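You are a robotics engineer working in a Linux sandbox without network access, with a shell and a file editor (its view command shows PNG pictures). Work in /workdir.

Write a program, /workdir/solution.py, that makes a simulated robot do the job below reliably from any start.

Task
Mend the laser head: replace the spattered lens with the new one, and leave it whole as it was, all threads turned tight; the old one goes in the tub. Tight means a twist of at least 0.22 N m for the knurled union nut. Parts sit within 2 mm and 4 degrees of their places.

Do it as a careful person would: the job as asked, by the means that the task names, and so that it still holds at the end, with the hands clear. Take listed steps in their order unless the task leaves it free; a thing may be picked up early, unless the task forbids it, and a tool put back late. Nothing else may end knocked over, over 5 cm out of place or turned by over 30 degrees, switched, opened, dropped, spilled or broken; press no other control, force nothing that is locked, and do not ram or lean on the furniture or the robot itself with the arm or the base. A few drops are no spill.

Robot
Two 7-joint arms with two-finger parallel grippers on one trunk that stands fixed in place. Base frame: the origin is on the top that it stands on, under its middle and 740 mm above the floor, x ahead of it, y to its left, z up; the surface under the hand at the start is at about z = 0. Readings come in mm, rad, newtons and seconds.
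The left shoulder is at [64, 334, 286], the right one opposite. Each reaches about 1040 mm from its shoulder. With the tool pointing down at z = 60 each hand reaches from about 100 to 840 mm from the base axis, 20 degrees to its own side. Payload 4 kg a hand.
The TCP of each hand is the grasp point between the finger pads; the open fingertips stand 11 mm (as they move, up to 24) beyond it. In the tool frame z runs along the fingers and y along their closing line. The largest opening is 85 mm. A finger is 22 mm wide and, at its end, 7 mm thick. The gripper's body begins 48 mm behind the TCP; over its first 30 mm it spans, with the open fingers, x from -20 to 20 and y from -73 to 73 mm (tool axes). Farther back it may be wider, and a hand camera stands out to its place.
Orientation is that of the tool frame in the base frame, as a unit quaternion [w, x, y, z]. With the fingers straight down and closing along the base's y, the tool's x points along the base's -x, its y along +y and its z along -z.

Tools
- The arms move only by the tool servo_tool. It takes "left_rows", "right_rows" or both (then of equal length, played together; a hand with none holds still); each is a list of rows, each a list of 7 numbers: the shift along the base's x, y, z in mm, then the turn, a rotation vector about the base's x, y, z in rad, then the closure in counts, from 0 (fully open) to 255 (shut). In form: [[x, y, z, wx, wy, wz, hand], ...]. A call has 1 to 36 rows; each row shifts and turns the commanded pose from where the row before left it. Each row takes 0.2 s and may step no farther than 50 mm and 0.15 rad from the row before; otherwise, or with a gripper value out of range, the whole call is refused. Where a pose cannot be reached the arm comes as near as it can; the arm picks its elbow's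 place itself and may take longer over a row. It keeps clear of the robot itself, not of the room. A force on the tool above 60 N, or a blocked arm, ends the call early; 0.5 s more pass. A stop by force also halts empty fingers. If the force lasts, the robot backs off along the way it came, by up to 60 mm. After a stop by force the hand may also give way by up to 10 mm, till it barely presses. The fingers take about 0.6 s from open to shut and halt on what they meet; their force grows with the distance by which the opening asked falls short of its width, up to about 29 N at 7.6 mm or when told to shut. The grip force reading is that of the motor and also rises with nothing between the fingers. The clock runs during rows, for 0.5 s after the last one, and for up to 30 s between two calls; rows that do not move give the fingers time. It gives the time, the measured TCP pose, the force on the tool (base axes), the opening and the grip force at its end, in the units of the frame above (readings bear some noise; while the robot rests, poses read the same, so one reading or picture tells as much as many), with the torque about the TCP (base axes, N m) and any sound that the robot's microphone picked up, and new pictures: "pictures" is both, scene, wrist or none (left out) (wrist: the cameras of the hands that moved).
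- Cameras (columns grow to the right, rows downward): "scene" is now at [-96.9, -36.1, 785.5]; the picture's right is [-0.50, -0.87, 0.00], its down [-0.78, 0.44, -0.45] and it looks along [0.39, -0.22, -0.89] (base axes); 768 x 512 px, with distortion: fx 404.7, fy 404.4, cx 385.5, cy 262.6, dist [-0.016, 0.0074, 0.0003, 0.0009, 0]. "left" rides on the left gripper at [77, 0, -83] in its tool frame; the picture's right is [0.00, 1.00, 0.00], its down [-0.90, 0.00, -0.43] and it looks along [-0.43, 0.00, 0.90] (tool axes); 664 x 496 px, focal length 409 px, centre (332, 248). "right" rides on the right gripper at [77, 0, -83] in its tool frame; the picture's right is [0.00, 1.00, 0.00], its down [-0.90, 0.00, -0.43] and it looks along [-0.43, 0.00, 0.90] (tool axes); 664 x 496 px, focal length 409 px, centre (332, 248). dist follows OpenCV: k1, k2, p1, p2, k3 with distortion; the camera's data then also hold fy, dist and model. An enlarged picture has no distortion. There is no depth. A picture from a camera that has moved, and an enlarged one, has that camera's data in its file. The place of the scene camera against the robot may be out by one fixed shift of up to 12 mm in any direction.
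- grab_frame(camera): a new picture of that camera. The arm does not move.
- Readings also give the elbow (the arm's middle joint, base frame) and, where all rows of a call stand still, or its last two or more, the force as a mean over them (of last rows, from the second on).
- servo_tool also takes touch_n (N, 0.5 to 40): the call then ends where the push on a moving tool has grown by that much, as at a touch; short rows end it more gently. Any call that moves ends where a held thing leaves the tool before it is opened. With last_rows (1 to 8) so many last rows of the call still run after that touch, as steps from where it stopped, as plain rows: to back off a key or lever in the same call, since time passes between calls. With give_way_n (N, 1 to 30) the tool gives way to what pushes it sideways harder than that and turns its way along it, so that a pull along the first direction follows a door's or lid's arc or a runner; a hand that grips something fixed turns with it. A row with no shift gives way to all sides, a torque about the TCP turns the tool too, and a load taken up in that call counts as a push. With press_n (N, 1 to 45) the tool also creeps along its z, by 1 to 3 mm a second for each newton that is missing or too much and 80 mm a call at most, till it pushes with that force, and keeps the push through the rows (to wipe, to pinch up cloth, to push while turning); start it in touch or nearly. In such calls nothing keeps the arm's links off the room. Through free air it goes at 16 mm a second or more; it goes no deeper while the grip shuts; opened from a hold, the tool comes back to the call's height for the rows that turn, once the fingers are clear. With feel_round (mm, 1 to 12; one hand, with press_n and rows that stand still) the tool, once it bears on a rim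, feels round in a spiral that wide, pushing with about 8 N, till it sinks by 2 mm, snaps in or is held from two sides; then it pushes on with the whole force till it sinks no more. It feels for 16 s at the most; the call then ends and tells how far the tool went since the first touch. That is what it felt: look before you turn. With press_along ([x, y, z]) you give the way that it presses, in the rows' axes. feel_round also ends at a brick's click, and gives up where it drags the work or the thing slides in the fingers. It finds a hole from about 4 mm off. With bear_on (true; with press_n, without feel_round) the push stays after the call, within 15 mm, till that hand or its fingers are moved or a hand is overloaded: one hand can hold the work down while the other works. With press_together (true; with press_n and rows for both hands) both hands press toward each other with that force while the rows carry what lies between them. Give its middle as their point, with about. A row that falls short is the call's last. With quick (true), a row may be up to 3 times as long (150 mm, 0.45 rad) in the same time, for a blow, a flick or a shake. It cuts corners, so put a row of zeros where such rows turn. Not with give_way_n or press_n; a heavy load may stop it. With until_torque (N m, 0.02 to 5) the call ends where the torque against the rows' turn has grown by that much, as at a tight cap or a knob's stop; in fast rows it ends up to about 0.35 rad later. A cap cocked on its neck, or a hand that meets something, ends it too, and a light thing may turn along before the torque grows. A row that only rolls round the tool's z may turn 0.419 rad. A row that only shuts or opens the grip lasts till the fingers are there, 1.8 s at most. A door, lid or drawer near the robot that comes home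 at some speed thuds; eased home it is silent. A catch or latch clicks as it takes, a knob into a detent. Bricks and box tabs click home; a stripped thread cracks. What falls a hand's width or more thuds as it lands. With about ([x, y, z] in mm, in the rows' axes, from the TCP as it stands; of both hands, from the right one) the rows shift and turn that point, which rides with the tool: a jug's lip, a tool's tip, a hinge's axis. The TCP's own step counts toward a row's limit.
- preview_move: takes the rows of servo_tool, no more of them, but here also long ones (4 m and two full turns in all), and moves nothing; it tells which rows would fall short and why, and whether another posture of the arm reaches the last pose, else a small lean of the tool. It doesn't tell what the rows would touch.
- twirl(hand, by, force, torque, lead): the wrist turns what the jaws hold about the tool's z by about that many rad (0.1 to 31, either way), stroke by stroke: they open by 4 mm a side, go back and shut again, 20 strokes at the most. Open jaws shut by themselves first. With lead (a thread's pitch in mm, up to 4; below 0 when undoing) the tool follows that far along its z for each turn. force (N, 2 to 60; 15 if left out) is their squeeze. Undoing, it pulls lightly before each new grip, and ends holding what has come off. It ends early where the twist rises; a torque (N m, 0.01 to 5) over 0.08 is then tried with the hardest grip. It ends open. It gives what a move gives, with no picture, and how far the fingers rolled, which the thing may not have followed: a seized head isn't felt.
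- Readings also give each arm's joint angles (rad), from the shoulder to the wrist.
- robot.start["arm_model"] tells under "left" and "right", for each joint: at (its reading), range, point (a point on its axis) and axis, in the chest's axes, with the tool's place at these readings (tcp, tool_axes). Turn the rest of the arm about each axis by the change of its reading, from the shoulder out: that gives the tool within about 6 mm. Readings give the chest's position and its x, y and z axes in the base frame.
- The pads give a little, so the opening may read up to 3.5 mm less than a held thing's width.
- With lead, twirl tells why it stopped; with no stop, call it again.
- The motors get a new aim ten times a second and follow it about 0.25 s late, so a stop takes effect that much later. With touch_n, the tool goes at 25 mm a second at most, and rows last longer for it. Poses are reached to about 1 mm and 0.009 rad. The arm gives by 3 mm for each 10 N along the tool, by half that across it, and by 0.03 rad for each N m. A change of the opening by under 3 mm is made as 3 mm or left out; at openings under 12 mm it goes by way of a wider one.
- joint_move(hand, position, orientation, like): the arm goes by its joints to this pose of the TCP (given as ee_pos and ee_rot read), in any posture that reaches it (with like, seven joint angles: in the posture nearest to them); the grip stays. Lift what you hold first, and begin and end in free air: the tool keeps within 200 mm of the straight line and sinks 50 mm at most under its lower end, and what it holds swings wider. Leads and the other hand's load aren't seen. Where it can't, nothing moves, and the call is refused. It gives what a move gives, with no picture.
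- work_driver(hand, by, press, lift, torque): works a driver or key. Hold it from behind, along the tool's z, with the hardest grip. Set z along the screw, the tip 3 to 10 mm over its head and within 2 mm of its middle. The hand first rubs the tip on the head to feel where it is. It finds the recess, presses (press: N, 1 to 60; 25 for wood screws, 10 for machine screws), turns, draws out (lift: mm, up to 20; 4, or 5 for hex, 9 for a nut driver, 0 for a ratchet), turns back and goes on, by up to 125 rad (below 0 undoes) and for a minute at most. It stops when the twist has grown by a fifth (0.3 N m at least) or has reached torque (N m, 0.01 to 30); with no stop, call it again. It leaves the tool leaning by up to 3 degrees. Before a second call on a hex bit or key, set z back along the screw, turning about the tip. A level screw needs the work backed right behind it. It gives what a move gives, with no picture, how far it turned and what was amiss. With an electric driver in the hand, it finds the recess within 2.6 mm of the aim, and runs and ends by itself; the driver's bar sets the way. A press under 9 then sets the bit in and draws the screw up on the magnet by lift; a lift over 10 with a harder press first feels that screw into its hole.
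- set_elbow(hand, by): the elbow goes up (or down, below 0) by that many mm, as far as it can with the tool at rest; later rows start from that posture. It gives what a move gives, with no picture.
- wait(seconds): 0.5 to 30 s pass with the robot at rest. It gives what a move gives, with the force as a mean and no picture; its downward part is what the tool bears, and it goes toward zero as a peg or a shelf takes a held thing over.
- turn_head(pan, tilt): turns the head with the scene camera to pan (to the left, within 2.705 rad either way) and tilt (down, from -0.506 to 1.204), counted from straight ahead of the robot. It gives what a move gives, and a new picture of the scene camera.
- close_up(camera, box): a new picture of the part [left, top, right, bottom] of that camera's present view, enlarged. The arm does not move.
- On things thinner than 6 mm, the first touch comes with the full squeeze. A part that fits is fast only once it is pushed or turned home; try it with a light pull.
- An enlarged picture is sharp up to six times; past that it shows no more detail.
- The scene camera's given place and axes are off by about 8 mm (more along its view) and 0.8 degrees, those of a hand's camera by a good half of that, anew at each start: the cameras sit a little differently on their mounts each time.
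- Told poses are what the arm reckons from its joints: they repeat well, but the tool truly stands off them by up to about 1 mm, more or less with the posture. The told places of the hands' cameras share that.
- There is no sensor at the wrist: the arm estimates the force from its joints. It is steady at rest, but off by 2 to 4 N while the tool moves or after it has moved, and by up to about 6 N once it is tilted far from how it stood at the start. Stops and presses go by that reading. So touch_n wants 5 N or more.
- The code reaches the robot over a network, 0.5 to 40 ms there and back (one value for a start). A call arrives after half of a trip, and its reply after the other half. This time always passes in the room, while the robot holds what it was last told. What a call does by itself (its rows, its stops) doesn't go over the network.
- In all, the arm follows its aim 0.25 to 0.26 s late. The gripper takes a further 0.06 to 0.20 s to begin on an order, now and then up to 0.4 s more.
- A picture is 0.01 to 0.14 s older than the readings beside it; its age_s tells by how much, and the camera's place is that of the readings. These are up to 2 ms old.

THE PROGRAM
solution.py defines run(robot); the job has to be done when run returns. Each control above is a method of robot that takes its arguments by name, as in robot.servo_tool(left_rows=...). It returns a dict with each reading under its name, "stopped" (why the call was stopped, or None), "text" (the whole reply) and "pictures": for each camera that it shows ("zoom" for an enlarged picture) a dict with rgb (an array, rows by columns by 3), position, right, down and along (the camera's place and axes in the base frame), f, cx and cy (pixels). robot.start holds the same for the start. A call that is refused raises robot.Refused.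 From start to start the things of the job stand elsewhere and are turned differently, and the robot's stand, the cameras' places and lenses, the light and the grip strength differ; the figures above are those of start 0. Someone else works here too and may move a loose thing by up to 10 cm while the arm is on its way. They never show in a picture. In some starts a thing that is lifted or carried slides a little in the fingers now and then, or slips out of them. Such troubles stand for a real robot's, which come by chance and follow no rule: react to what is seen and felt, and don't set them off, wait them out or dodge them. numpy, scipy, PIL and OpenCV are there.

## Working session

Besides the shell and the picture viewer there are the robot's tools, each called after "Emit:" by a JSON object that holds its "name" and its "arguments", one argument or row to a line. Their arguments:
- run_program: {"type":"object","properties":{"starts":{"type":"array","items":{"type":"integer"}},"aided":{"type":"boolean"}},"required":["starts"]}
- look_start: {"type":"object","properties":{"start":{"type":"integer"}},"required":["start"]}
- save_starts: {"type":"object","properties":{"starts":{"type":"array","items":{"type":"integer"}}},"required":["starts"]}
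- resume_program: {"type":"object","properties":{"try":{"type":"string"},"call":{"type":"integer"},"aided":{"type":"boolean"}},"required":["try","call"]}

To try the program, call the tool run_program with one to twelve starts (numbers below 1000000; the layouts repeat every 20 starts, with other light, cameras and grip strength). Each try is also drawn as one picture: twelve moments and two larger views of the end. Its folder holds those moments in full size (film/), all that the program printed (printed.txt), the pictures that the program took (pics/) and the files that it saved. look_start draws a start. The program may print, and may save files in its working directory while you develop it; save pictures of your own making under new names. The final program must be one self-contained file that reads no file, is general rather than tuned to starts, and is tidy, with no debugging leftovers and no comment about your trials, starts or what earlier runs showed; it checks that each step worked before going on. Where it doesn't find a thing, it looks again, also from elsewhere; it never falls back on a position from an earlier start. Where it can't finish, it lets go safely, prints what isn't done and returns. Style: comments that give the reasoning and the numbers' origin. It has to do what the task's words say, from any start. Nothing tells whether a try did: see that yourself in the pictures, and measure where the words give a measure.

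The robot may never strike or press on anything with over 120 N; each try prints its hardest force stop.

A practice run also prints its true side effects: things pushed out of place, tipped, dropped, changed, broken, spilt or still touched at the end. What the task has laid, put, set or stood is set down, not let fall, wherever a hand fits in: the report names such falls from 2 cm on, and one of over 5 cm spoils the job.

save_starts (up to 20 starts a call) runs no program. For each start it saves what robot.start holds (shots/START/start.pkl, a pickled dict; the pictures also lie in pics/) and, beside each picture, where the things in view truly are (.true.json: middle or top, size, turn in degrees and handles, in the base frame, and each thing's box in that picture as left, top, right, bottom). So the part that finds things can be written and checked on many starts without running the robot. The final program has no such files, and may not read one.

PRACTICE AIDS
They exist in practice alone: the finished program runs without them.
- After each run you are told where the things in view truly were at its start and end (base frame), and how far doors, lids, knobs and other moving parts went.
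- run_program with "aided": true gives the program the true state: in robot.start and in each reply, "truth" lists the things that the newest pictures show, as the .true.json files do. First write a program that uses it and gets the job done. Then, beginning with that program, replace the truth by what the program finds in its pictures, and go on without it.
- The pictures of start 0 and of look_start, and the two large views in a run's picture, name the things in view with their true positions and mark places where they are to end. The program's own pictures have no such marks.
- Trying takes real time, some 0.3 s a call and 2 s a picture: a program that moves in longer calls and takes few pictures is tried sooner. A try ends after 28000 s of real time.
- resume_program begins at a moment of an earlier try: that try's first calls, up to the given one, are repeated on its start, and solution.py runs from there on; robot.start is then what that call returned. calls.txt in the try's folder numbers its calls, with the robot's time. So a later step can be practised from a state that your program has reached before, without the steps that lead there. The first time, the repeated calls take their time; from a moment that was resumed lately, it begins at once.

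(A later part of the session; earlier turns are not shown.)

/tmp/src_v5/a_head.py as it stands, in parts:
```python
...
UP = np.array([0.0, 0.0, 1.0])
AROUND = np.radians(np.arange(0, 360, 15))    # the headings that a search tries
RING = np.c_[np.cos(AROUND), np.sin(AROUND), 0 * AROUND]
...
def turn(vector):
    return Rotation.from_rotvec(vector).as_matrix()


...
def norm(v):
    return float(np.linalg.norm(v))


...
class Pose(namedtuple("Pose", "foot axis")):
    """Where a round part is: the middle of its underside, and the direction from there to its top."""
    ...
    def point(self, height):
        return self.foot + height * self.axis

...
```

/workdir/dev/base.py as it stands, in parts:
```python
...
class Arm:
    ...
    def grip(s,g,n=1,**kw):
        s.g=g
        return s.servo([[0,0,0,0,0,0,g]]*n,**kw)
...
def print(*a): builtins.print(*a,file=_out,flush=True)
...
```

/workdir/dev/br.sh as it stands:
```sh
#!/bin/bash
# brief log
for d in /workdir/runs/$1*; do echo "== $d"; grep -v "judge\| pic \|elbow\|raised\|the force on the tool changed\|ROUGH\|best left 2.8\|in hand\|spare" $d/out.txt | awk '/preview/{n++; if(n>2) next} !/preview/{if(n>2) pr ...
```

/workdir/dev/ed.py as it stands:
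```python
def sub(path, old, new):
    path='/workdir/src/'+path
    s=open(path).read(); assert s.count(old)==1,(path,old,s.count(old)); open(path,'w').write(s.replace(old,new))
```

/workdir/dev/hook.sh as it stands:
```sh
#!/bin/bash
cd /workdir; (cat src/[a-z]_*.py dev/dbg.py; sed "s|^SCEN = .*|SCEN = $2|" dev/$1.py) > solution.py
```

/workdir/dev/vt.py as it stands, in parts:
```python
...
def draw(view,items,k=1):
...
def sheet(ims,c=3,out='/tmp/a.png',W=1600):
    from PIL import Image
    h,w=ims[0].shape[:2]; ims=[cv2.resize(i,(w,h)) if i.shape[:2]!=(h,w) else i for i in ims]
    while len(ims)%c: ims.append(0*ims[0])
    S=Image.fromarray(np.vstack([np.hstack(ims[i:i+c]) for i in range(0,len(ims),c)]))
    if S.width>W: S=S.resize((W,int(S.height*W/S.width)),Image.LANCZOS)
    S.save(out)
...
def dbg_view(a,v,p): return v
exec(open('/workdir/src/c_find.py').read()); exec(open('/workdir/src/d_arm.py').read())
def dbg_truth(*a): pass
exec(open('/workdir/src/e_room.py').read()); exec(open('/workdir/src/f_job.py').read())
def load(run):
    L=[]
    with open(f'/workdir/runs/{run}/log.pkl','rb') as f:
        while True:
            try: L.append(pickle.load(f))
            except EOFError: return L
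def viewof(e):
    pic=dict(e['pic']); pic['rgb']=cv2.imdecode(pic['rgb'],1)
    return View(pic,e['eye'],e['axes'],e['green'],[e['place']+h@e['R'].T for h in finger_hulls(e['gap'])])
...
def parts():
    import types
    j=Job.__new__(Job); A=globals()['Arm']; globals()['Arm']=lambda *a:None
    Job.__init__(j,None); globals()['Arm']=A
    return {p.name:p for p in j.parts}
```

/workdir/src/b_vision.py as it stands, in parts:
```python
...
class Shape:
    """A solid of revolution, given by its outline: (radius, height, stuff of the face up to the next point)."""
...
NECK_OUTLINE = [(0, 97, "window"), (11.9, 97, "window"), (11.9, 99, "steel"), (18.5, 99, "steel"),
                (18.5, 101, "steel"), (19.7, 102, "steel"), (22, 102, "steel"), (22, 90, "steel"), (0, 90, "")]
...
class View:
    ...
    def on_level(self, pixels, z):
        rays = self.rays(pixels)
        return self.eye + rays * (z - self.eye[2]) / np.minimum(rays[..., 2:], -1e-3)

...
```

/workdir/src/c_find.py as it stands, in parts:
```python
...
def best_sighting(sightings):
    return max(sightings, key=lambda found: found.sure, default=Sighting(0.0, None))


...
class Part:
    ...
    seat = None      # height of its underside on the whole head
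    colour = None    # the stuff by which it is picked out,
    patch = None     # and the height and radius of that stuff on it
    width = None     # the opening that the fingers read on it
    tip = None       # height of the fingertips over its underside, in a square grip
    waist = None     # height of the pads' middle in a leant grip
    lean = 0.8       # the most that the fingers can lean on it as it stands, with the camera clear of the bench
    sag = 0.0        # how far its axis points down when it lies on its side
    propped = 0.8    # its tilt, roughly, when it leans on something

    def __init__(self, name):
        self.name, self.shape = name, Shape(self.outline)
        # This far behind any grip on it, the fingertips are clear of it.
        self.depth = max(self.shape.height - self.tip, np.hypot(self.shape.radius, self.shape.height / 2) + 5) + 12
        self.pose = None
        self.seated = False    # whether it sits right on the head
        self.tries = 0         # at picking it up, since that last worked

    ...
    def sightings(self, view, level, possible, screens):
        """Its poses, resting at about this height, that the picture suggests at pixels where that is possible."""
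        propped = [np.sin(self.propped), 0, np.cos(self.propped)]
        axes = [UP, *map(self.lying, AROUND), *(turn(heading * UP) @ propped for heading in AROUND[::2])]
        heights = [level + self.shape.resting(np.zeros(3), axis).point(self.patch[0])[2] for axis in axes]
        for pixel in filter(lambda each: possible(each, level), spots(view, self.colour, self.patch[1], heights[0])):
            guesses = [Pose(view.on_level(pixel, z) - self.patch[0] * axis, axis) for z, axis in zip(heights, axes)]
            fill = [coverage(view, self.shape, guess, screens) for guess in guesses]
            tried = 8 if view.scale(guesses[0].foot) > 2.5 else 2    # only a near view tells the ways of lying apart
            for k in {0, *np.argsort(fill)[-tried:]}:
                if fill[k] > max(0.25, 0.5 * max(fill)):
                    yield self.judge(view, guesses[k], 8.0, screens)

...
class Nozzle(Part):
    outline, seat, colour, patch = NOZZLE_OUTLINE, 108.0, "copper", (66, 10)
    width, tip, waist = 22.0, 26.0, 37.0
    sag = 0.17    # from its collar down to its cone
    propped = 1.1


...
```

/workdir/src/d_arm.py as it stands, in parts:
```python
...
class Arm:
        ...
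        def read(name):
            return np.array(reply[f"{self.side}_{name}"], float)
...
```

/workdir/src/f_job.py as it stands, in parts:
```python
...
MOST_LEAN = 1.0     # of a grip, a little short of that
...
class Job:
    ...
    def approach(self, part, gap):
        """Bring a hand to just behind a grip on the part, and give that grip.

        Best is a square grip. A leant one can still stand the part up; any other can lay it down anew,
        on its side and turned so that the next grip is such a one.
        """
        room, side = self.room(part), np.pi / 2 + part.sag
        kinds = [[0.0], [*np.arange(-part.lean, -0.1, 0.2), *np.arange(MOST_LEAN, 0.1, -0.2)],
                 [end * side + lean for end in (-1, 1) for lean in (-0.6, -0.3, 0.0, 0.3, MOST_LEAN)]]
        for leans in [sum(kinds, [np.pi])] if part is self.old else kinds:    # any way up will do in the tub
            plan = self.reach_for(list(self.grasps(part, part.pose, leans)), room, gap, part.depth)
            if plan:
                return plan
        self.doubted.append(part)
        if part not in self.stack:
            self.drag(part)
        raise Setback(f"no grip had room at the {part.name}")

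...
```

```bash
cd /workdir; sed -n '/SLIP the nozzle/,$p' runs/057_start9/out.txt | grep -v "judge\|preview" | cut -c1-170 | head -50; ls runs/057_start9/pics | tail -70 | head -30
```

```text
 390.8 #227 SLIP the nozzle slipped out of the fingers [ 291.38 -124.83  144.18]
 394.1 #229 STEP load None ['spattered lens'] ['nozzle'] left [ 1.   0.5 -0.2  1.4  0.1  1.2 -0.2]
 395.3 #231 best left 2.8 [ 291.55 -124.98  300.  ] 0.8 [ 0.  0. -1.] 1
 397.5 #233 pic 31 search
 397.5 #233 ROUGH nozzle none
 398.3 #235 best left 2.8 [ 291.55 -124.98  300.  ] -0.8 [ 0.  0. -1.] 1
 401.8 #237 pic 32 search
 401.8 #237 ROUGH nozzle none
 402.6 #239 best left 4.3 [ 291.55 -124.98  300.  ] -2.3 [ 0.  0. -1.] 1
 405.8 #241 pic 33 search
 405.8 #241 ROUGH nozzle none
 406.6 #242 elbow left 91.32 [241.  183.2 636. ]
 406.6 #243 best left 4.3 [ 291.55 -124.98  300.  ] 2.3 [ 0.  0. -1.] 1
 414.2 #245 pic 34 search
 414.2 #245 ROUGH nozzle none
 415.6 #247 best left 2.8 [275.3   49.92 300.  ] 0.8 [ 0.  0. -1.] 1
 418.5 #249 pic 35 search
 418.5 #249 ROUGH nozzle c [262.06  27.91  18.49] tilt 93.82 sure 0.34 ERR [-15.9  31.9 -32.5] true tilt 26
 420.4 #251 best left 2.8 [275.3   49.92 300.  ] -0.8 [ 0.  0. -1.] 1
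 423.8 #253 pic 36 search
 423.8 #253 ROUGH nozzle c [277.31  38.35  14.11] tilt 98.9 sure 0.26 ERR [ -0.7  42.3 -36.9] true tilt 26
 425.2 #255 best left 4.3 [275.3   49.92 300.  ] -2.3 [ 0.  0. -1.] 1
 428.4 #257 pic 37 search
 428.4 #257 ROUGH nozzle c [290.61  21.76  29.75] tilt 79.18 sure 0.31 ERR [ 12.6  25.8 -21.2] true tilt 26
 430.3 #259 best left 4.3 [275.3   49.92 300.  ] 2.3 [ 0.  0. -1.] 1
 437.9 #261 pic 38 search
 437.9 #261 ROUGH nozzle c [272.52   9.87  13.17] tilt 101.56 sure 0.31 ERR [ -5.5  13.9 -37.8] true tilt 26
 449.0 #268 elbow left 178.91 [  2.2 564.1 630.8]
 451.7 #269    raised [ 77.  423.8 696. ] [ 0.3  -0.51  0.02]
 451.7 #270 best left 2.8 [310.03 -11.73 300.  ] 0.8 [ 0.  0. -1.] 1
 456.6 #272 pic 39 search
 456.6 #272 ROUGH nozzle c [256.35  36.87  20.07] tilt 93.13 sure 0.46 ERR [-21.7  40.9 -30.9] true tilt 26
 459.2 #273 elbow left -227.07 [ -0.8  33.  578.1]
 461.9 #274    raised [ 79.9 191.8 682.9] [-0.01 -0.03  0.5 ]
 461.9 #275 best left 7.47 [256.35  36.87 130.  ] 0.8 [ 0.  0. -1.] 1
 463.7 #277 pic 40 close_view
 465.8 #278 elbow left -72.41 [ 87.1 164.8 672. ]
 465.8 #279 best left 7.47 [256.35  36.87 130.  ] -0.8 [ 0.  0. -1.] 1
 469.2 #281 pic 41 close_view
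 470.7 #283 best left 8.97 [256.35  36.87 130.  ] -2.3 [ 0.  0. -1.] 1
 474.0 #285 pic 42 close_view
 474.0 #285 INSPECT nozzle c [281.35  -6.77  54.08] tilt 42.76 sure 0.27 ERR [ 3.3 -2.8  3.1] true tilt 26
 477.3 #287 best left 2.8 [310.03 -11.73 300.  ] -0.8 [ 0.  0. -1.] 1
 480.8 #289 pic 43 search
 480.8 #289 ROUGH nozzle none
 481.6 #291 best left 4.3 [310.03 -11.73 300.  ] -2.3 [ 0.  0. -1.] 1
 484.8 #293 pic 44 search
 484.8 #293 ROUGH nozzle c [279.64   1.21  45.  ] tilt 10.05 sure 0.26 ERR [ 1.6  5.2 -6. ] true tilt 26
 486.1 #295 best left 4.3 [310.03 -11.73 300.  ] 2.3 [ 0.  0. -1.] 1
 493.7 #297 pic 45 search
350_zoom.json
350_zoom.png
354_left.json
354_left.png
358_zoom.json
358_zoom.png
363_zoom.json
363_zoom.png
367_zoom.json
367_zoom.png
371_left.json
371_left.png
375_zoom.json
375_zoom.png
379_zoom.json
379_zoom.png
383_zoom.json
383_zoom.png
388_left.json
388_left.png
392_left.json
392_left.png
396_left.json
396_left.png
400_left.json
400_left.png
405_left.json
405_left.png
411_left.json
411_left.png
```

```bash
cd /workdir; cat > /tmp/ed2.py <<'EOF'
exec(open('/workdir/dev/ed.py').read())
sub('f_job.py', '''        Best is a square grip. A leant one can still stand the part up; any other can lay it down anew,
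        on its side and turned so that the next grip is such a one.
''', '''        Best is a square grip. A leant one can still stand the part up; one from the side can lay it down anew,
        turned so that the next grip is such a one; one from its underside at least brings it into the open.
''')
sub('f_job.py', '''for lean in (-0.6, -0.3, 0.0, 0.3, MOST_LEAN)]]
        for leans in [sum(kinds, [np.pi])] if''', '''for lean in (-0.6, -0.3, 0.0, 0.3, MOST_LEAN)], [np.pi]]
        for leans in [sum(kinds, [])] if''')
sub('c_find.py', '''    propped = 0.8    # its tilt, roughly, when it leans on something
''', '''    propped = [0.8]  # its tilts, roughly, when it leans on something
''')
sub('c_find.py', '''        propped = [np.sin(self.propped), 0, np.cos(self.propped)]
        axes = [UP, *map(self.lying, AROUND), *(turn(heading * UP) @ propped for heading in AROUND[::2])]
''', '''        axes = [UP, *map(self.lying, AROUND), *(turn(tilt * way) @ UP for tilt in self.propped for way in RING[::2])]
''')
sub('c_find.py', '''    propped = 1.1
''', '''    propped = [0.5, 1.1]
''')
EOF
python3 /tmp/ed2.py; dev/build.sh; cat dev/vt.py | head -60; cat /tmp/t_lean3.py | head -50
```

```text
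import pickle,sys,numpy as np,cv2
exec(open('/workdir/src/a_head.py').read()); exec(open('/workdir/src/b_vision.py').read())
np.set_printoptions(suppress=True,precision=2,linewidth=200)
def benchcol(rgb):
    a=rgb[::4,::4].reshape(-1,3).astype(np.float32); m=(a[:,1]>a[:,0]*1.15)&(a[:,1]>a[:,2]*1.04)
    return np.median(a[m],0)
def draw(view,items,k=1):
    im=cv2.resize(np.clip(view.rgb,0,255).astype(np.uint8),None,fx=k,fy=k,interpolation=cv2.INTER_CUBIC)
    for shape,pose in items:
        pts,t=shape.lines(pose.axes.T@(view.eye-pose.foot),1.0); w=pose.foot+pts@pose.axes.T; px=view.project(w)
        far,_=meet(view,shape,pose,px); ok=far>np.linalg.norm(w-view.eye,axis=1)-1.5
        for u in px[ok]: cv2.circle(im,tuple(np.round((u+.5)*k-.5).astype(int)),0,(255,255,0),-1)
        e=find_edges(view,shape,pose,1.0)
        for u in e.targets: cv2.circle(im,tuple(np.round((u+.5)*k-.5).astype(int)),1,(255,0,255),-1)
    return im
def sheet(ims,c=3,out='/tmp/a.png',W=1600):
    from PIL import Image
    h,w=ims[0].shape[:2]; ims=[cv2.resize(i,(w,h)) if i.shape[:2]!=(h,w) else i for i in ims]
    while len(ims)%c: ims.append(0*ims[0])
    S=Image.fromarray(np.vstack([np.hstack(ims[i:i+c]) for i in range(0,len(ims),c)]))
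    if S.width>W: S=S.resize((W,int(S.height*W/S.width)),Image.LANCZOS)
    S.save(out)
def dbg(*a): 
    if VERB: print(*[np.round(x,2) if isinstance(x,(float,np.floating,np.ndarray)) else x for x in a])
VERB=False
def dbg_view(a,v,p): return v
exec(open('/workdir/src/c_find.py').read()); exec(open('/workdir/src/d_arm.py').read())
def dbg_truth(*a): pass
exec(open('/workdir/src/e_room.py').read()); exec(open('/workdir/src/f_job.py').read())
def load(run):
    L=[]
    with open(f'/workdir/runs/{run}/log.pkl','rb') as f:
        while True:
            try: L.append(pickle.load(f))
            except EOFError: return L
def viewof(e):
    pic=dict(e['pic']); pic['rgb']=cv2.imdecode(pic['rgb'],1)
    return View(pic,e['eye'],e['axes'],e['green'],[e['place']+h@e['R'].T for h in finger_hulls(e['gap'])])
class _R: pass
def parts():
    import types
    j=Job.__new__(Job); A=globals()['Arm']; globals()['Arm']=lambda *a:None
    Job.__init__(j,None); globals()['Arm']=A
    return {p.name:p for p in j.parts}
exec(open('/workdir/dev/vt.py').read())
import time
def state(run,call=None):
    with open('/workdir/runs/%s/state.pkl'%run,'rb') as f:
        sts=[]
        while True:
            try: sts.append(pickle.load(f))
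            except EOFError: break
    return sts
def mk(sign):
    a=Arm.__new__(Arm); a.side='left'; a.sign=sign; a.shoulder=SHOULDER*[1,sign,1]; a.load=None; return a
def bench_of(st):
    global from_above
    b=Bench.__new__(Bench); bare=np.unpackbits(st['bench']['bare'])[:GRID[...,0].size].reshape(GRID.shape[:2])>0
    keep=from_above; from_above=lambda *a:bare; b.__init__([0],st['bench']['head']); from_above=keep; b.tub=st['bench']['tub']; return b
if __name__=='__main__':
  for run in sys.argv[1:]:
    st=state(run)[-1]; P=parts(); job=Job.__new__(Job); job.arms=[mk(1),mk(-1)]; job.shunned=[]; job.old=P['spattered lens']; job.parts=list(P.values()); job.bench=bench_of(st); job.arm=job.arms[0]
    room=job.room(); print(run,job.bench.head)
    if run=='024_start3':
        a=job.arms[0]; z=unit([-.75,-.43,-.51]); p=np.array([156.,-75,52]); ax=tool_axes(a.bearing(p,tool_axes(0,z))-1.91,z)
        print(' 038 case',room.clearance(a.elbow_points(p-45*z,ax)),(a.elbow_points(p-45*z,ax)[::24]).round())
    got=[]; job.set_down=lambda f:got.extend(f); job.park()
    print('  spots',[(round(c),*s[:2].astype(int).tolist()) for c,s in got])
    for name in ('new lens','nozzle','union nut'):
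        part=P[name]; out=[]
        for arm in job.arms:
            job.arm=arm; row=[]
            for l in (-part.lean,0.6,MOST_LEAN):
                pose=part.shape.resting(np.zeros(3),UP); _,place,axes=next(job.grasps(part,pose,[l]))
                arm.load=part; arm.grip=pose.seen_from(place,axes)
                ch=[(0,*job.holding_at(part.shape.resting(s,UP),tool_axes(h))) for c,s in got for h in AROUND[::2]]
                row.append(len(job.ranked(arm,ch,room,part.width+12,45.0)))
            out.append(row); arm.load=None
        print('   ',name,out)
```

View /workdir/runs/057_start9/pics/281_zoom.png

```text
The path /workdir/runs/057_start9/pics/281_zoom.png does not exist. Please provide a valid path.
```

```bash
cd /workdir; cat > /tmp/t9.py <<'EOF'
exec(open('/workdir/dev/vt.py').read())
import time
L=load('057_start9'); P=parts(); n=P['nozzle']
head=np.array([275.3,49.9,0]); scr=[(Shape(NECK_OUTLINE),Pose(head,UP))]
ims=[]
for prop in ([1.1],[0.5,1.1]):
    n.propped=prop; print(prop)
    for i in list(range(35,47)):
        e=L[i-1] if 'n' not in L[0] else [x for x in L if x['n']==i][0]
        v=viewof(e); t=time.time()
        b=best_sighting(n.sightings(v,0.0,lambda p,l:norm((v.on_level(p,10)-head)[:2])<150,scr))
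        print(i,round(b.sure,2),b.pose and (b.pose.point(42).round(0),round(np.degrees(b.pose.tilt))),round(time.time()-t,1))
        if len(prop)>1 and i in (35,38,40,41,42,44): ims.append(draw(v,[(n.shape,b.pose)] if b.pose else []))
sheet(ims)
EOF
python3 /tmp/t9.py
```

```text
[1.1]
35 0.33 (array([276.,   2.,  39.]), 10) 0.3
36 0.34 (array([273.,  16.,  60.]), 39) 0.5
37 0.37 (array([283.,  38.,  17.]), 96) 0.4
38 0.28 (array([293.,  24.,  18.]), 96) 0.5
39 0.31 (array([274.,  10.,  13.]), 101) 0.7
40 0.51 (array([256.,  37.,  20.]), 94) 0.5
41 0.41 (array([252.,  25.,  34.]), 69) 0.9
42 0.59 (array([279.,  -8.,  47.]), 47) 0.9
43 0.33 (array([345., -15.,   9.]), 106) 0.7
44 0.38 (array([273.,  48.,  19.]), 98) 0.2
45 0.26 (array([279.,   2.,  44.]), 6) 0.4
46 0.37 (array([276.,  16.,  50.]), 48) 0.4
[0.5, 1.1]
35 0.33 (array([276.,   2.,  39.]), 10) 0.2
36 0.69 (array([279.,  -3.,  51.]), 26) 0.4
37 0.37 (array([283.,  38.,  17.]), 96) 0.3
38 0.65 (array([280.,  -4.,  45.]), 25) 0.5
39 0.56 (array([280.,  -5.,  47.]), 26) 0.6
40 0.77 (array([279.,  -3.,  51.]), 26) 0.5
41 0.84 (array([278.,  -3.,  50.]), 26) 1.1
42 0.88 (array([279.,  -3.,  51.]), 26) 1.2
43 0.83 (array([280.,  -4.,  49.]), 26) 1.2
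44 0.81 (array([278.,  -3.,  50.]), 26) 0.5
45 0.83 (array([278.,  -4.,  49.]), 26) 0.4
46 0.87 (array([278.,  -3.,  51.]), 25) 0.5
```

View /tmp/a.png

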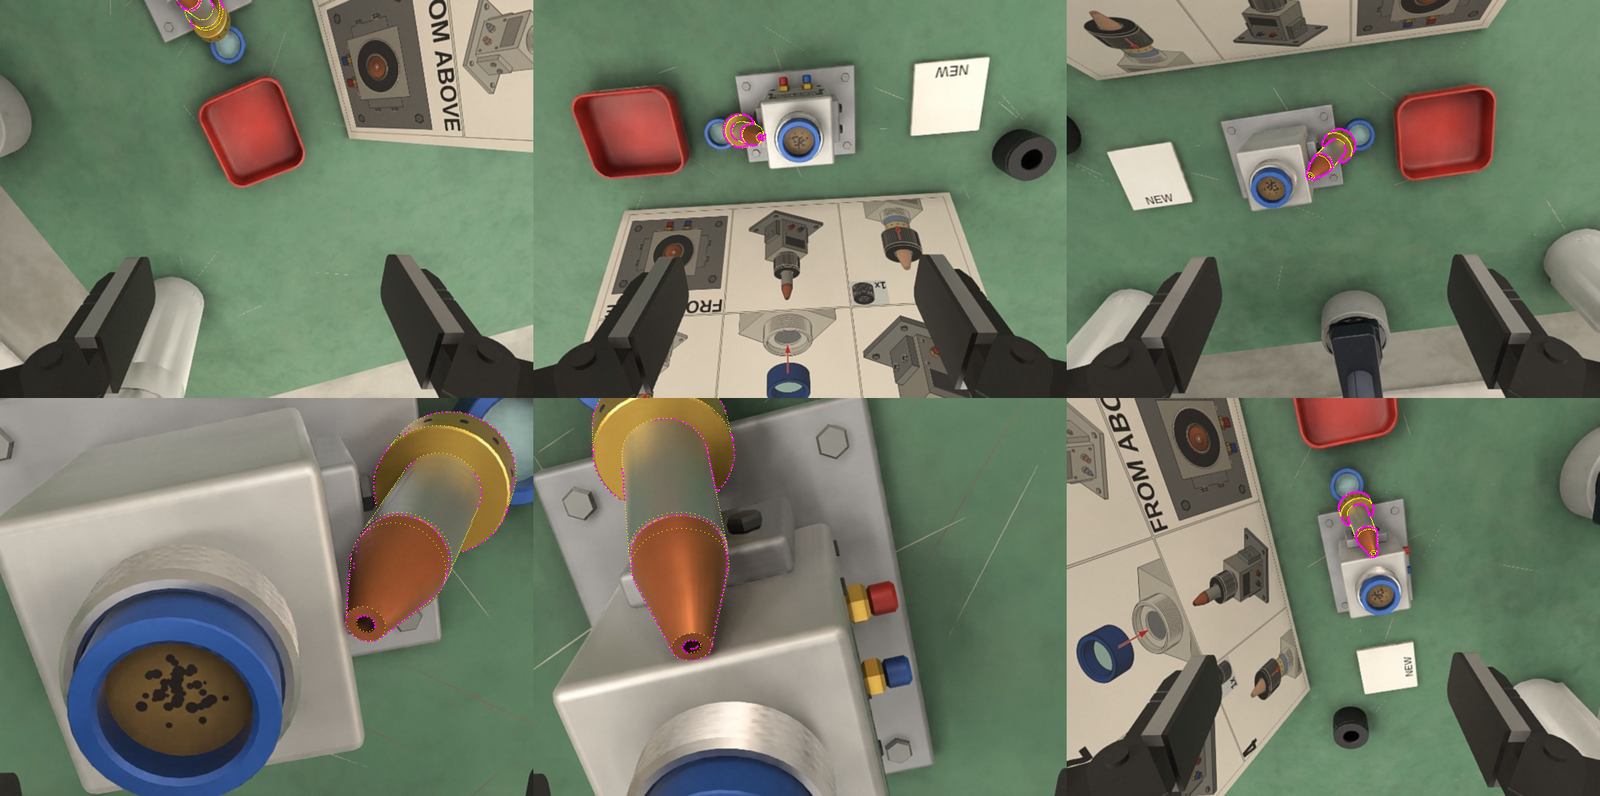

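```bash
cd /workdir; dev/br.sh 057_start6 150 | grep "ROUND\|SETBACK\|set down\|STEP\|drag" | cut -c1-160 | sed -n 1,90p; dev/hook.sh x13 "(3, 4, 0.75)"
```

```text
  97.0 #59 STEP load None ['spattered lens', 'nozzle', 'union nut'] [] right [ 1.6  0.4  0.6  1.8 -0.2  1.1 -2.2]
 274.7 #147 STEP load None ['spattered lens', 'nozzle'] ['union nut', 'nozzle'] left [ 0.6  0.2 -0.5  2.   0.1  1.   2.3]
 294.1 #159 STEP load None ['spattered lens', 'nozzle', 'union nut'] [] left [ 0.7  0.2 -0.4  2.1  0.1  0.9  0.7]
 339.1 #184 STEP load union nut ['spattered lens', 'nozzle'] ['nozzle'] left [ 0.3  0.2 -0.9  1.9  0.2  1.1  2.2]
 343.9 #189 ROUND dropped union nut at [239.82  -2.63 219.37] -> [225.  50. 120.] 0
 343.9 #189 STEP load None ['spattered lens', 'nozzle'] ['union nut', 'nozzle', 'nozzle'] left [ 0.5  0.3 -0.8  1.8  0.2  1.2  1.7]
 361.2 #201 STEP load None ['spattered lens', 'nozzle', 'union nut'] [] left [ 0.5  0.3 -0.6  2.   0.2  0.9  0.6]
 406.8 #226 STEP load None ['spattered lens', 'nozzle'] ['union nut', 'nozzle', 'nozzle', 'nozzle'] left [ 0.2  0.3 -1.1  2.   0.3  1.   2.1]
 427.1 #238 STEP load None ['spattered lens', 'nozzle', 'union nut'] [] left [ 0.3  0.4 -1.   2.   0.4  0.9  0.4]
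 478.8 #264 STEP load union nut ['spattered lens', 'nozzle'] ['nozzle', 'nozzle', 'nozzle'] left [ 0.4  0.2 -0.8  1.9  0.1  1.1  2.3]
 484.8 #269 ROUND dropped union nut at [ 271.29 -125.35  219.95] -> [294.  38.  22.] 169
 484.8 #269 STEP load None ['spattered lens', 'nozzle'] ['union nut', 'nozzle', 'nozzle', 'nozzle'] left [ 0.9  0.5 -0.4  1.3  0.2  1.3  0.8]
1078.8 #551 SETBACK the left arm did not get where it should
1081.9 #553 STEP load None ['spattered lens', 'nozzle'] ['union nut', 'nozzle', 'nozzle', 'nozzle'] left [ 3.1  0.3  2.   2.5 -0.4  0.5  2.9]
1529.0 #768 SETBACK the left arm did not get where it should
1532.1 #770 STEP load None ['spattered lens', 'nozzle'] ['union nut', 'nozzle', 'nozzle', 'nozzle'] left [ 3.1  0.3  2.   2.5 -0.4  0.5  2.9]
1854.3 #924 STEP load None ['spattered lens', 'nozzle'] ['nozzle', 'nozzle', 'nozzle'] left [ 0.6  0.2  0.5  2.5 -0.1  0.2 -2.1]
1874.9 #936 STEP load None ['spattered lens', 'nozzle'] [] left [1.1 0.1 0.  2.  0.  1.1 0.8]
1888.0 #944 STEP load nozzle ['spattered lens'] [] left [ 1.1  0.2  0.1  2.1 -0.   0.8  0. ]
1893.5 #949 ROUND dropped nozzle at [ 276.72 -152.76  145.02] -> [182. -42.  14.] 100
1897.0 #951 STEP load None ['spattered lens'] ['nozzle'] left [ 1.2  0.6  0.1  1.3 -0.1  1.3 -0.1]
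1909.5 #963 STEP load None ['spattered lens'] [] left [ 1.1  0.4 -0.2  2.   0.1  0.8  0.7]
1922.2 #971 STEP load spattered lens [] [] left [ 1.   0.3 -0.   2.1  0.   0.7  0. ]
1935.4 #983 set down spattered lens [ 227. -135.    4.] [-0. -0.  1.] 0.04
1937.6 #986 STEP load None [] [] left [ 1.3  0.7  0.1  1.7 -0.1  0.8 -0.6]
1961.3 #999 STEP load new lens [] [] right [ 1.3  0.7 -0.1  1.7  0.1  0.7 -0.6]
1972.1 #1012 STEP load None ['new lens'] [] right [ 1.   0.4 -0.2  1.8  0.1  0.9 -0.1]
1993.4 #1021 drag nozzle False [-47.63 -27.5    0.  ] [182.3 -42.7  48.7] [0.3 0.2 1.6] True
1996.7 #1022 dragged [134.6 -69.2  42.1] [0.8 2.3 4.9] 14.4
1998.4 #1024 SETBACK the left arm did not get where it should
2003.1 #1027 STEP load None ['new lens'] ['nozzle'] left [ 1.7  0.5  0.5  1.9 -0.3  0.8  1.6]
2020.1 #1040 STEP load None ['new lens'] [] left [ 1.2  0.5 -0.1  1.9  0.1  0.8  0.7]
2033.7 #1046 drag nozzle False [-55.   0.   0.] [170.7 -53.2  58.4] [0.1 1.6 0.9] True
2037.1 #1047 dragged [115.9 -54.   47.9] [1.5 0.3 4. ] 14.0
2038.7 #1049 SETBACK no grip had room at the nozzle
2042.0 #1051 STEP load None ['new lens'] ['nozzle'] left [ 1.2  0.4 -0.3  2.   0.2  0.8  1. ]
2056.0 #1063 STEP load None ['new lens'] [] left [ 1.2  0.4 -0.3  2.   0.2  0.8  0.6]
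2071.0 #1073 STEP load nozzle ['new lens'] [] left [ 1.2  0.6 -0.3  2.   0.3  0.5  0.9]
2080.3 #1079 ROUND dropped nozzle at [178.89 106.79 165.78] -> [146.  17.  14.] 99
2083.8 #1081 STEP load None ['new lens'] ['nozzle', 'new lens'] left [ 1.   0.1 -0.1  2.1  0.   1.  -0. ]
2097.2 #1093 STEP load None ['new lens'] ['new lens'] left [ 0.9  0.4 -0.5  2.1  0.3  0.7  0.5]
2113.8 #1105 STEP load None ['new lens'] [] left [ 0.6  0.3 -0.5  2.1  0.2  0.8  0.6]
2133.3 #1115 STEP load nozzle ['new lens'] [] left [ 0.8  0.7 -0.5  2.   0.3  0.8  0.8]
2146.7 #1125 set down nozzle [310.04 246.61  20.68] [-0.    0.99 -0.17] -0.57
2149.1 #1128 STEP load None ['new lens'] [] left [-0.   0.3 -0.3  2.4  0.2  0.5  1.2]
2166.4 #1138 STEP load nozzle ['new lens'] [] left [-0.5  0.8  0.2  2.3 -1.   0.8  0. ]
2187.3 #1151 set down nozzle [ 306. -270.    0.] [ 0. -0.  1.] 5.2
2189.7 #1154 STEP load None ['new lens'] [] left [ 1.7  0.8  0.5  2.3 -0.  -0.8 -0.4]
2229.5 #1168 STEP load nozzle ['new lens'] [] left [ 1.1  1.  -0.3  1.   0.3  1.1 -0. ]
2241.6 #1181 STEP load None ['new lens', 'nozzle'] [] left [ 0.7  0.1 -0.3  2.   0.1  1.  -0. ]
2254.8 #1187 drag union nut False [-53.13  14.24   0.  ] [391.9 281.4  71.6] [-1.2  1.7  2.7] False
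2254.8 #1187 dragged [391.9 281.4  71.6] [-1.2  1.7  2.7] 14.0
2257.3 #1189 SETBACK no grip had room at the union nut
2260.3 #1191 STEP load None ['new lens', 'nozzle'] ['union nut'] left [ 0.3  0.1  0.2  2.4 -0.3  0.3  0.5]
2513.0 #1310 STEP load None ['new lens', 'nozzle'] [] right [ 1.   0.5  0.2  1.9 -0.1  0.8  2.5]
2513.0 #1310 SETBACK no grip had room at the union nut
2518.3 #1312 STEP load None ['new lens', 'nozzle'] ['union nut'] right [ 1.   0.4  0.2  1.8 -0.1  0.9  2.4]
2757.9 #1411 STEP load None ['new lens', 'nozzle'] [] left [ 1.5  0.6  0.9  2.  -0.6  0.9 -1.7]
2779.8 #1418 drag union nut False [14.24 53.13  0.  ] [303.3  53.   56.7] [-0.6  0.7 -0.4] True
2783.2 #1419 dragged [317.7 106.2  40.1] [-1.3 -0.8  1.1] 13.6
2784.6 #1421 SETBACK no grip had room at the union nut
2787.9 #1423 STEP load None ['new lens', 'nozzle'] ['union nut'] left [ 0.2  0.4 -0.2  2.1 -0.4  0.7  1.6]
2805.4 #1435 STEP load None ['new lens', 'nozzle'] [] left [ 0.6  0.3 -0.2  2.1  0.1  0.7  0.7]
2821.3 #1445 STEP load union nut ['new lens', 'nozzle'] [] left [ 0.2  0.5 -0.4  2.4 -0.3  0.2  1.3]
2831.0 #1451 STEP load None ['new lens', 'nozzle'] ['union nut'] left [ 0.1  0.1 -0.4  2.2 -0.3  0.8  1.3]
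2848.1 #1463 STEP load None ['new lens', 'nozzle'] [] left [ 0.1  0.4 -0.6  2.2  0.3  0.7  0.5]
2871.5 #1475 STEP load union nut ['new lens', 'nozzle'] [] right [ 1.1  0.9  0.1  1.4 -0.1  0.9  1.7]
2890.5 #1488 STEP load None ['new lens', 'nozzle', 'union nut'] [] right [ 1.1  0.4 -0.1  1.8  0.   1.   2. ]
3075.9 #1589 STEP load None ['new lens', 'nozzle', 'union nut'] [] left [-1.6 -0.7 -2.6  1.5 -0.1  1.5  0.6]
```

```bash
cd /workdir; grep -v "judge\|preview\|elbow\|raised\|best " runs/057_start6/out.txt | awk '$1>484 && $1<1880' | grep "ROUGH\|INSPECT" | grep -v none | cut -c1-140 | head -60; grep -v "judge\|preview\|elbow\|raised\|best " runs/057_start6/out.txt | awk '$1>484 && $1<560' | grep pic | head -20
```

```text
 489.4 #273 ROUGH union nut c [222.02  20.41  29.51] tilt 43.02 sure 0.22 ERR [-72.  -17.6   7.5] true tilt 169
 494.8 #277 ROUGH union nut c [328.67   3.47  22.6 ] tilt 43.26 sure 0.32 ERR [ 34.7 -34.5   0.6] true tilt 169
 500.8 #281 ROUGH union nut c [286.6   36.23  32.53] tilt 57.34 sure 0.38 ERR [-7.4 -1.8 10.5] true tilt 169
 543.2 #299 INSPECT union nut c [287.45  35.95  32.05] tilt 54.28 sure 0.26 ERR [-6.6 -2.  10. ] true tilt 169
 552.4 #303 ROUGH union nut c [ -47.4  -398.76   38.19] tilt 86.23 sure 0.25 ERR [-341.4 -436.8   16.2] true tilt 169
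 560.0 #308 ROUGH union nut c [289.5   39.44  30.19] tilt 156.41 sure 0.43 ERR [-4.5  1.4  8.2] true tilt 169
 617.9 #333 INSPECT union nut c [290.12  39.67  24.87] tilt 148.1 sure 0.43 ERR [-3.9  1.7  2.9] true tilt 169
 636.2 #339 ROUGH union nut c [323.24 -11.25  36.82] tilt 90.36 sure 0.29 ERR [ 29.2 -49.2  14.8] true tilt 169
 645.7 #344 ROUGH union nut c [185.22  60.91 120.23] tilt 92.1 sure 0.47 ERR [-108.8   22.9   98.2] true tilt 169
 685.9 #361 INSPECT union nut c [189.18  59.26 117.06] tilt 94.84 sure 0.02 ERR [-104.8   21.3   95.1] true tilt 169
 701.5 #366 ROUGH union nut c [285.78  39.86   7.24] tilt 172.37 sure 0.36 ERR [ -8.2   1.9 -14.8] true tilt 169
 765.0 #393 INSPECT union nut c [288.73  38.53  10.36] tilt 175.63 sure 0.46 ERR [ -5.3   0.5 -11.6] true tilt 169
 783.7 #403 ROUGH union nut c [308.34  56.05  41.75] tilt 50.91 sure 0.54 ERR [14.3 18.  19.8] true tilt 169
 822.7 #422 INSPECT union nut c [307.5   52.74  42.24] tilt 53.51 sure 0.27 ERR [13.5 14.7 20.2] true tilt 169
 831.3 #427 ROUGH union nut c [401.76 288.3   26.45] tilt 90.12 sure 0.35 ERR [107.8 250.3   4.5] true tilt 169
 838.2 #431 ROUGH union nut c [413.88 284.86  27.27] tilt 87.41 sure 0.4 ERR [119.9 246.9   5.3] true tilt 169
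 877.6 #449 INSPECT union nut c [412.21 287.74  25.76] tilt 89.0 sure 0.38 ERR [118.2 249.7   3.8] true tilt 169
 886.8 #453 ROUGH union nut c [410.61 275.21  21.05] tilt 89.88 sure 0.48 ERR [116.6 237.2  -0.9] true tilt 169
 925.9 #470 INSPECT union nut c [412.31 273.74  19.91] tilt 86.41 sure 0.42 ERR [118.3 235.7  -2.1] true tilt 169
 937.3 #474 ROUGH union nut c [339.24 125.77   9.49] tilt 15.07 sure 0.2 ERR [ 45.2  87.8 -12.5] true tilt 169
 943.4 #478 ROUGH union nut c [346.24 232.63  31.39] tilt 92.37 sure 0.34 ERR [ 52.2 194.6   9.4] true tilt 169
 964.8 #491 ROUGH union nut c [206.52  81.17  26.3 ] tilt 89.07 sure 0.3 ERR [-87.5  43.2   4.3] true tilt 169
 978.7 #501 ROUGH union nut c [333.84  37.34   7.67] tilt 5.15 sure 0.23 ERR [ 39.8  -0.7 -14.3] true tilt 169
 989.8 #508 ROUGH union nut c [329.17  63.06  49.26] tilt 53.68 sure 0.31 ERR [35.2 25.1 27.3] true tilt 169
 999.4 #513 ROUGH union nut c [220.37   2.57  27.36] tilt 89.4 sure 0.23 ERR [-73.6 -35.4   5.4] true tilt 169
1008.5 #518 ROUGH union nut c [37.23 48.61 33.63] tilt 27.4 sure 0.38 ERR [-256.8   10.6   11.6] true tilt 169
1037.2 #534 ROUGH union nut c [190.57  29.29  25.16] tilt 94.01 sure 0.4 ERR [-103.4   -8.7    3.2] true tilt 169
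1089.9 #558 ROUGH union nut c [286.95  39.87  27.61] tilt 137.95 sure 0.47 ERR [-7.   1.9  5.6] true tilt 169
1148.1 #584 INSPECT union nut c [289.78  38.83  24.96] tilt 147.16 sure 0.45 ERR [-4.2  0.8  3. ] true tilt 169
1166.8 #590 ROUGH union nut c [318.25 -12.3   44.1 ] tilt 92.52 sure 0.4 ERR [ 24.2 -50.3  22.1] true tilt 169
1188.1 #602 INSPECT union nut c [331.49  -3.2   33.29] tilt 45.59 sure 0.27 ERR [ 37.5 -41.2  11.3] true tilt 169
1193.6 #606 ROUGH union nut c [326.27  -9.72  30.19] tilt 40.96 sure 0.32 ERR [ 32.3 -47.7   8.2] true tilt 169
1203.1 #610 ROUGH union nut c [294.07  36.89  12.94] tilt 174.96 sure 0.51 ERR [ 0.1 -1.1 -9.1] true tilt 169
1258.6 #634 INSPECT union nut c [294.33  37.92  20.78] tilt 167.13 sure 0.45 ERR [ 0.3 -0.1 -1.2] true tilt 169
1279.8 #644 ROUGH union nut c [309.4   55.59  39.83] tilt 46.77 sure 0.51 ERR [15.4 17.6 17.8] true tilt 169
1310.6 #661 INSPECT union nut c [307.62  51.98  38.5 ] tilt 52.3 sure 0.25 ERR [13.6 14.  16.5] true tilt 169
1317.9 #665 ROUGH union nut c [400.71 289.05  25.72] tilt 90.06 sure 0.38 ERR [106.7 251.1   3.7] true tilt 169
1353.4 #683 INSPECT union nut c [410.56 271.24  21.35] tilt 89.25 sure 0.4 ERR [116.6 233.2  -0.6] true tilt 169
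1364.5 #687 ROUGH union nut c [413.15 280.53  25.54] tilt 88.34 sure 0.39 ERR [119.2 242.5   3.5] true tilt 169
1398.3 #703 INSPECT union nut c [405.24 276.83  26.16] tilt 100.59 sure 0.47 ERR [111.2 238.8   4.2] true tilt 169
1406.5 #707 ROUGH union nut c [376.28 126.29  24.44] tilt 86.14 sure 0.4 ERR [82.3 88.3  2.4] true tilt 169
1425.6 #719 INSPECT union nut c [378.88 124.62  28.5 ] tilt 84.33 sure 0.28 ERR [84.9 86.6  6.5] true tilt 169
1434.8 #723 ROUGH union nut c [213.97  82.01  31.53] tilt 94.12 sure 0.26 ERR [-80.   44.    9.5] true tilt 169
1443.0 #728 ROUGH union nut c [370.89 148.49  37.04] tilt 97.98 sure 0.32 ERR [ 76.9 110.5  15. ] true tilt 169
1449.5 #732 ROUGH union nut c [332.02  38.62  10.72] tilt 8.99 sure 0.26 ERR [ 38.    0.6 -11.3] true tilt 169
1459.7 #736 ROUGH union nut c [333.79  54.32  30.44] tilt 94.01 sure 0.27 ERR [39.8 16.3  8.4] true tilt 169
1469.1 #741 ROUGH union nut c [320.14   2.53   6.03] tilt 3.33 sure 0.22 ERR [ 26.1 -35.5 -16. ] true tilt 169
1476.3 #745 ROUGH union nut c [38.81 42.29 40.09] tilt 96.23 sure 0.35 ERR [-255.2    4.3   18.1] true tilt 169
1484.9 #750 ROUGH union nut c [191.04  29.29  26.71] tilt 95.98 sure 0.4 ERR [-103.    -8.7    4.7] true tilt 169
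1540.2 #775 ROUGH union nut c [293.57  41.12   8.66] tilt 18.89 sure 0.62 ERR [ -0.4   3.1 -13.3] true tilt 169
1598.9 #803 INSPECT union nut c [293.23  37.56  10.54] tilt 16.13 sure 0.41 ERR [ -0.8  -0.4 -11.5] true tilt 169
1615.2 #809 ROUGH union nut c [318.06 -12.6   43.2 ] tilt 92.49 sure 0.39 ERR [ 24.1 -50.6  21.2] true tilt 169
1634.3 #821 INSPECT union nut c [317.32 -12.57  47.22] tilt 93.97 sure 0.23 ERR [ 23.3 -50.6  25.2] true tilt 169
1638.4 #825 ROUGH union nut c [326.95  -9.98  28.95] tilt 41.27 sure 0.31 ERR [ 33. -48.   7.] true tilt 169
1649.7 #829 ROUGH union nut c [293.24  36.54  14.28] tilt 0.96 sure 0.59 ERR [-0.8 -1.5 -7.7] true tilt 169
1703.4 #853 INSPECT union nut c [307.78  41.83  31.64] tilt 40.72 sure 0.46 ERR [13.8  3.8  9.6] true tilt 169
1723.8 #863 ROUGH union nut c [307.67  55.46  39.34] tilt 48.62 sure 0.55 ERR [13.7 17.5 17.3] true tilt 169
1756.2 #880 INSPECT union nut c [308.19  52.44  40.4 ] tilt 52.65 sure 0.25 ERR [14.2 14.4 18.4] true tilt 169
1763.3 #884 ROUGH union nut c [402.18 289.16  23.61] tilt 90.2 sure 0.36 ERR [108.2 251.2   1.6] true tilt 169
1805.2 #904 INSPECT union nut c [410.39 271.22  20.71] tilt 89.73 sure 0.43 ERR [116.4 233.2  -1.3] true tilt 169
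 489.4 #273 pic 31 search
 494.8 #277 pic 32 search
 500.8 #281 pic 33 search
 511.4 #285 pic 34 close_view
 526.1 #292 pic 35 close_view
 543.2 #299 pic 36 close_view
 552.4 #303 pic 37 search
```

```bash
cd /workdir; grep -v "judge\|preview\|elbow\|raised" runs/057_start6/out.txt | awk '$1>500 && $1<640' | cut -c1-140; cat > /tmp/t6.py <<'EOF'
exec(open('/workdir/dev/vt.py').read())
L=load('057_start6'); P=parts(); n=P['union nut']
print(L[0].keys())
ims=[]
for i in (31,32,33,34,35,36,38,39,40):
    e=L[i-1] if 'n' not in L[0] else [x for x in L if x['n']==i][0]
    v=viewof(e); ims.append(draw(v,[]))
sheet(ims)
EOF
python3 /tmp/t6.py
```

```text
 500.8 #281 pic 33 search
 500.8 #281 ROUGH union nut c [286.6   36.23  32.53] tilt 57.34 sure 0.38 ERR [-7.4 -1.8 10.5] true tilt 169
 505.5 #283 best left 3.66 [286.6   36.23 130.  ] 0.8 [ 0.  0. -1.] 1
 511.4 #285 pic 34 close_view
 521.5 #290 best right 3.66 [286.6   36.23 130.  ] -0.8 [ 0.  0. -1.] 1
 526.1 #292 pic 35 close_view
 535.9 #297 best left 12.3 [286.6   36.23 130.  ] -2.3 [ 0.  0. -1.] 1
 543.2 #299 pic 36 close_view
 543.2 #299 INSPECT union nut c [287.45  35.95  32.05] tilt 54.28 sure 0.26 ERR [-6.6 -2.  10. ] true tilt 169
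 544.5 #301 best left 4.3 [ 270.88 -125.29  300.  ] 2.3 [ 0.  0. -1.] 1
 552.4 #303 pic 37 search
 552.4 #303 ROUGH union nut c [ -47.4  -398.76   38.19] tilt 86.23 sure 0.25 ERR [-341.4 -436.8   16.2] true tilt 169
 556.8 #306 best left 2.8 [225.12  49.79 300.  ] 0.8 [ 0.  0. -1.] 1
 560.0 #308 pic 38 search
 560.0 #308 ROUGH union nut c [289.5   39.44  30.19] tilt 156.41 sure 0.43 ERR [-4.5  1.4  8.2] true tilt 169
 564.3 #310 best left 3.66 [289.5   39.44 130.  ] 0.8 [ 0.  0. -1.] 1
 566.2 #312 pic 39 close_view
 575.0 #317 best right 3.66 [289.5   39.44 130.  ] -0.8 [ 0.  0. -1.] 1
 579.6 #319 pic 40 close_view
 591.0 #324 best left 12.3 [289.5   39.44 130.  ] -2.3 [ 0.  0. -1.] 1
 598.8 #326 pic 41 close_view
 610.4 #331 best right 12.3 [289.5   39.44 130.  ] 2.3 [ 0.  0. -1.] 1
 617.9 #333 pic 42 close_view
 617.9 #333 INSPECT union nut c [290.12  39.67  24.87] tilt 148.1 sure 0.43 ERR [-3.9  1.7  2.9] true tilt 169
 630.3 #337 best left 2.8 [225.12  49.79 300.  ] -0.8 [ 0.  0. -1.] 1
 636.2 #339 pic 43 search
 636.2 #339 ROUGH union nut c [323.24 -11.25  36.82] tilt 90.36 sure 0.29 ERR [ 29.2 -49.2  14.8] true tilt 169
dict_keys(['pic', 'tag', 'eye', 'axes', 'green', 'place', 'R', 'gap', 'truth', 'side', 'load', 'grip', 'poses', 'head', 't'])
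```

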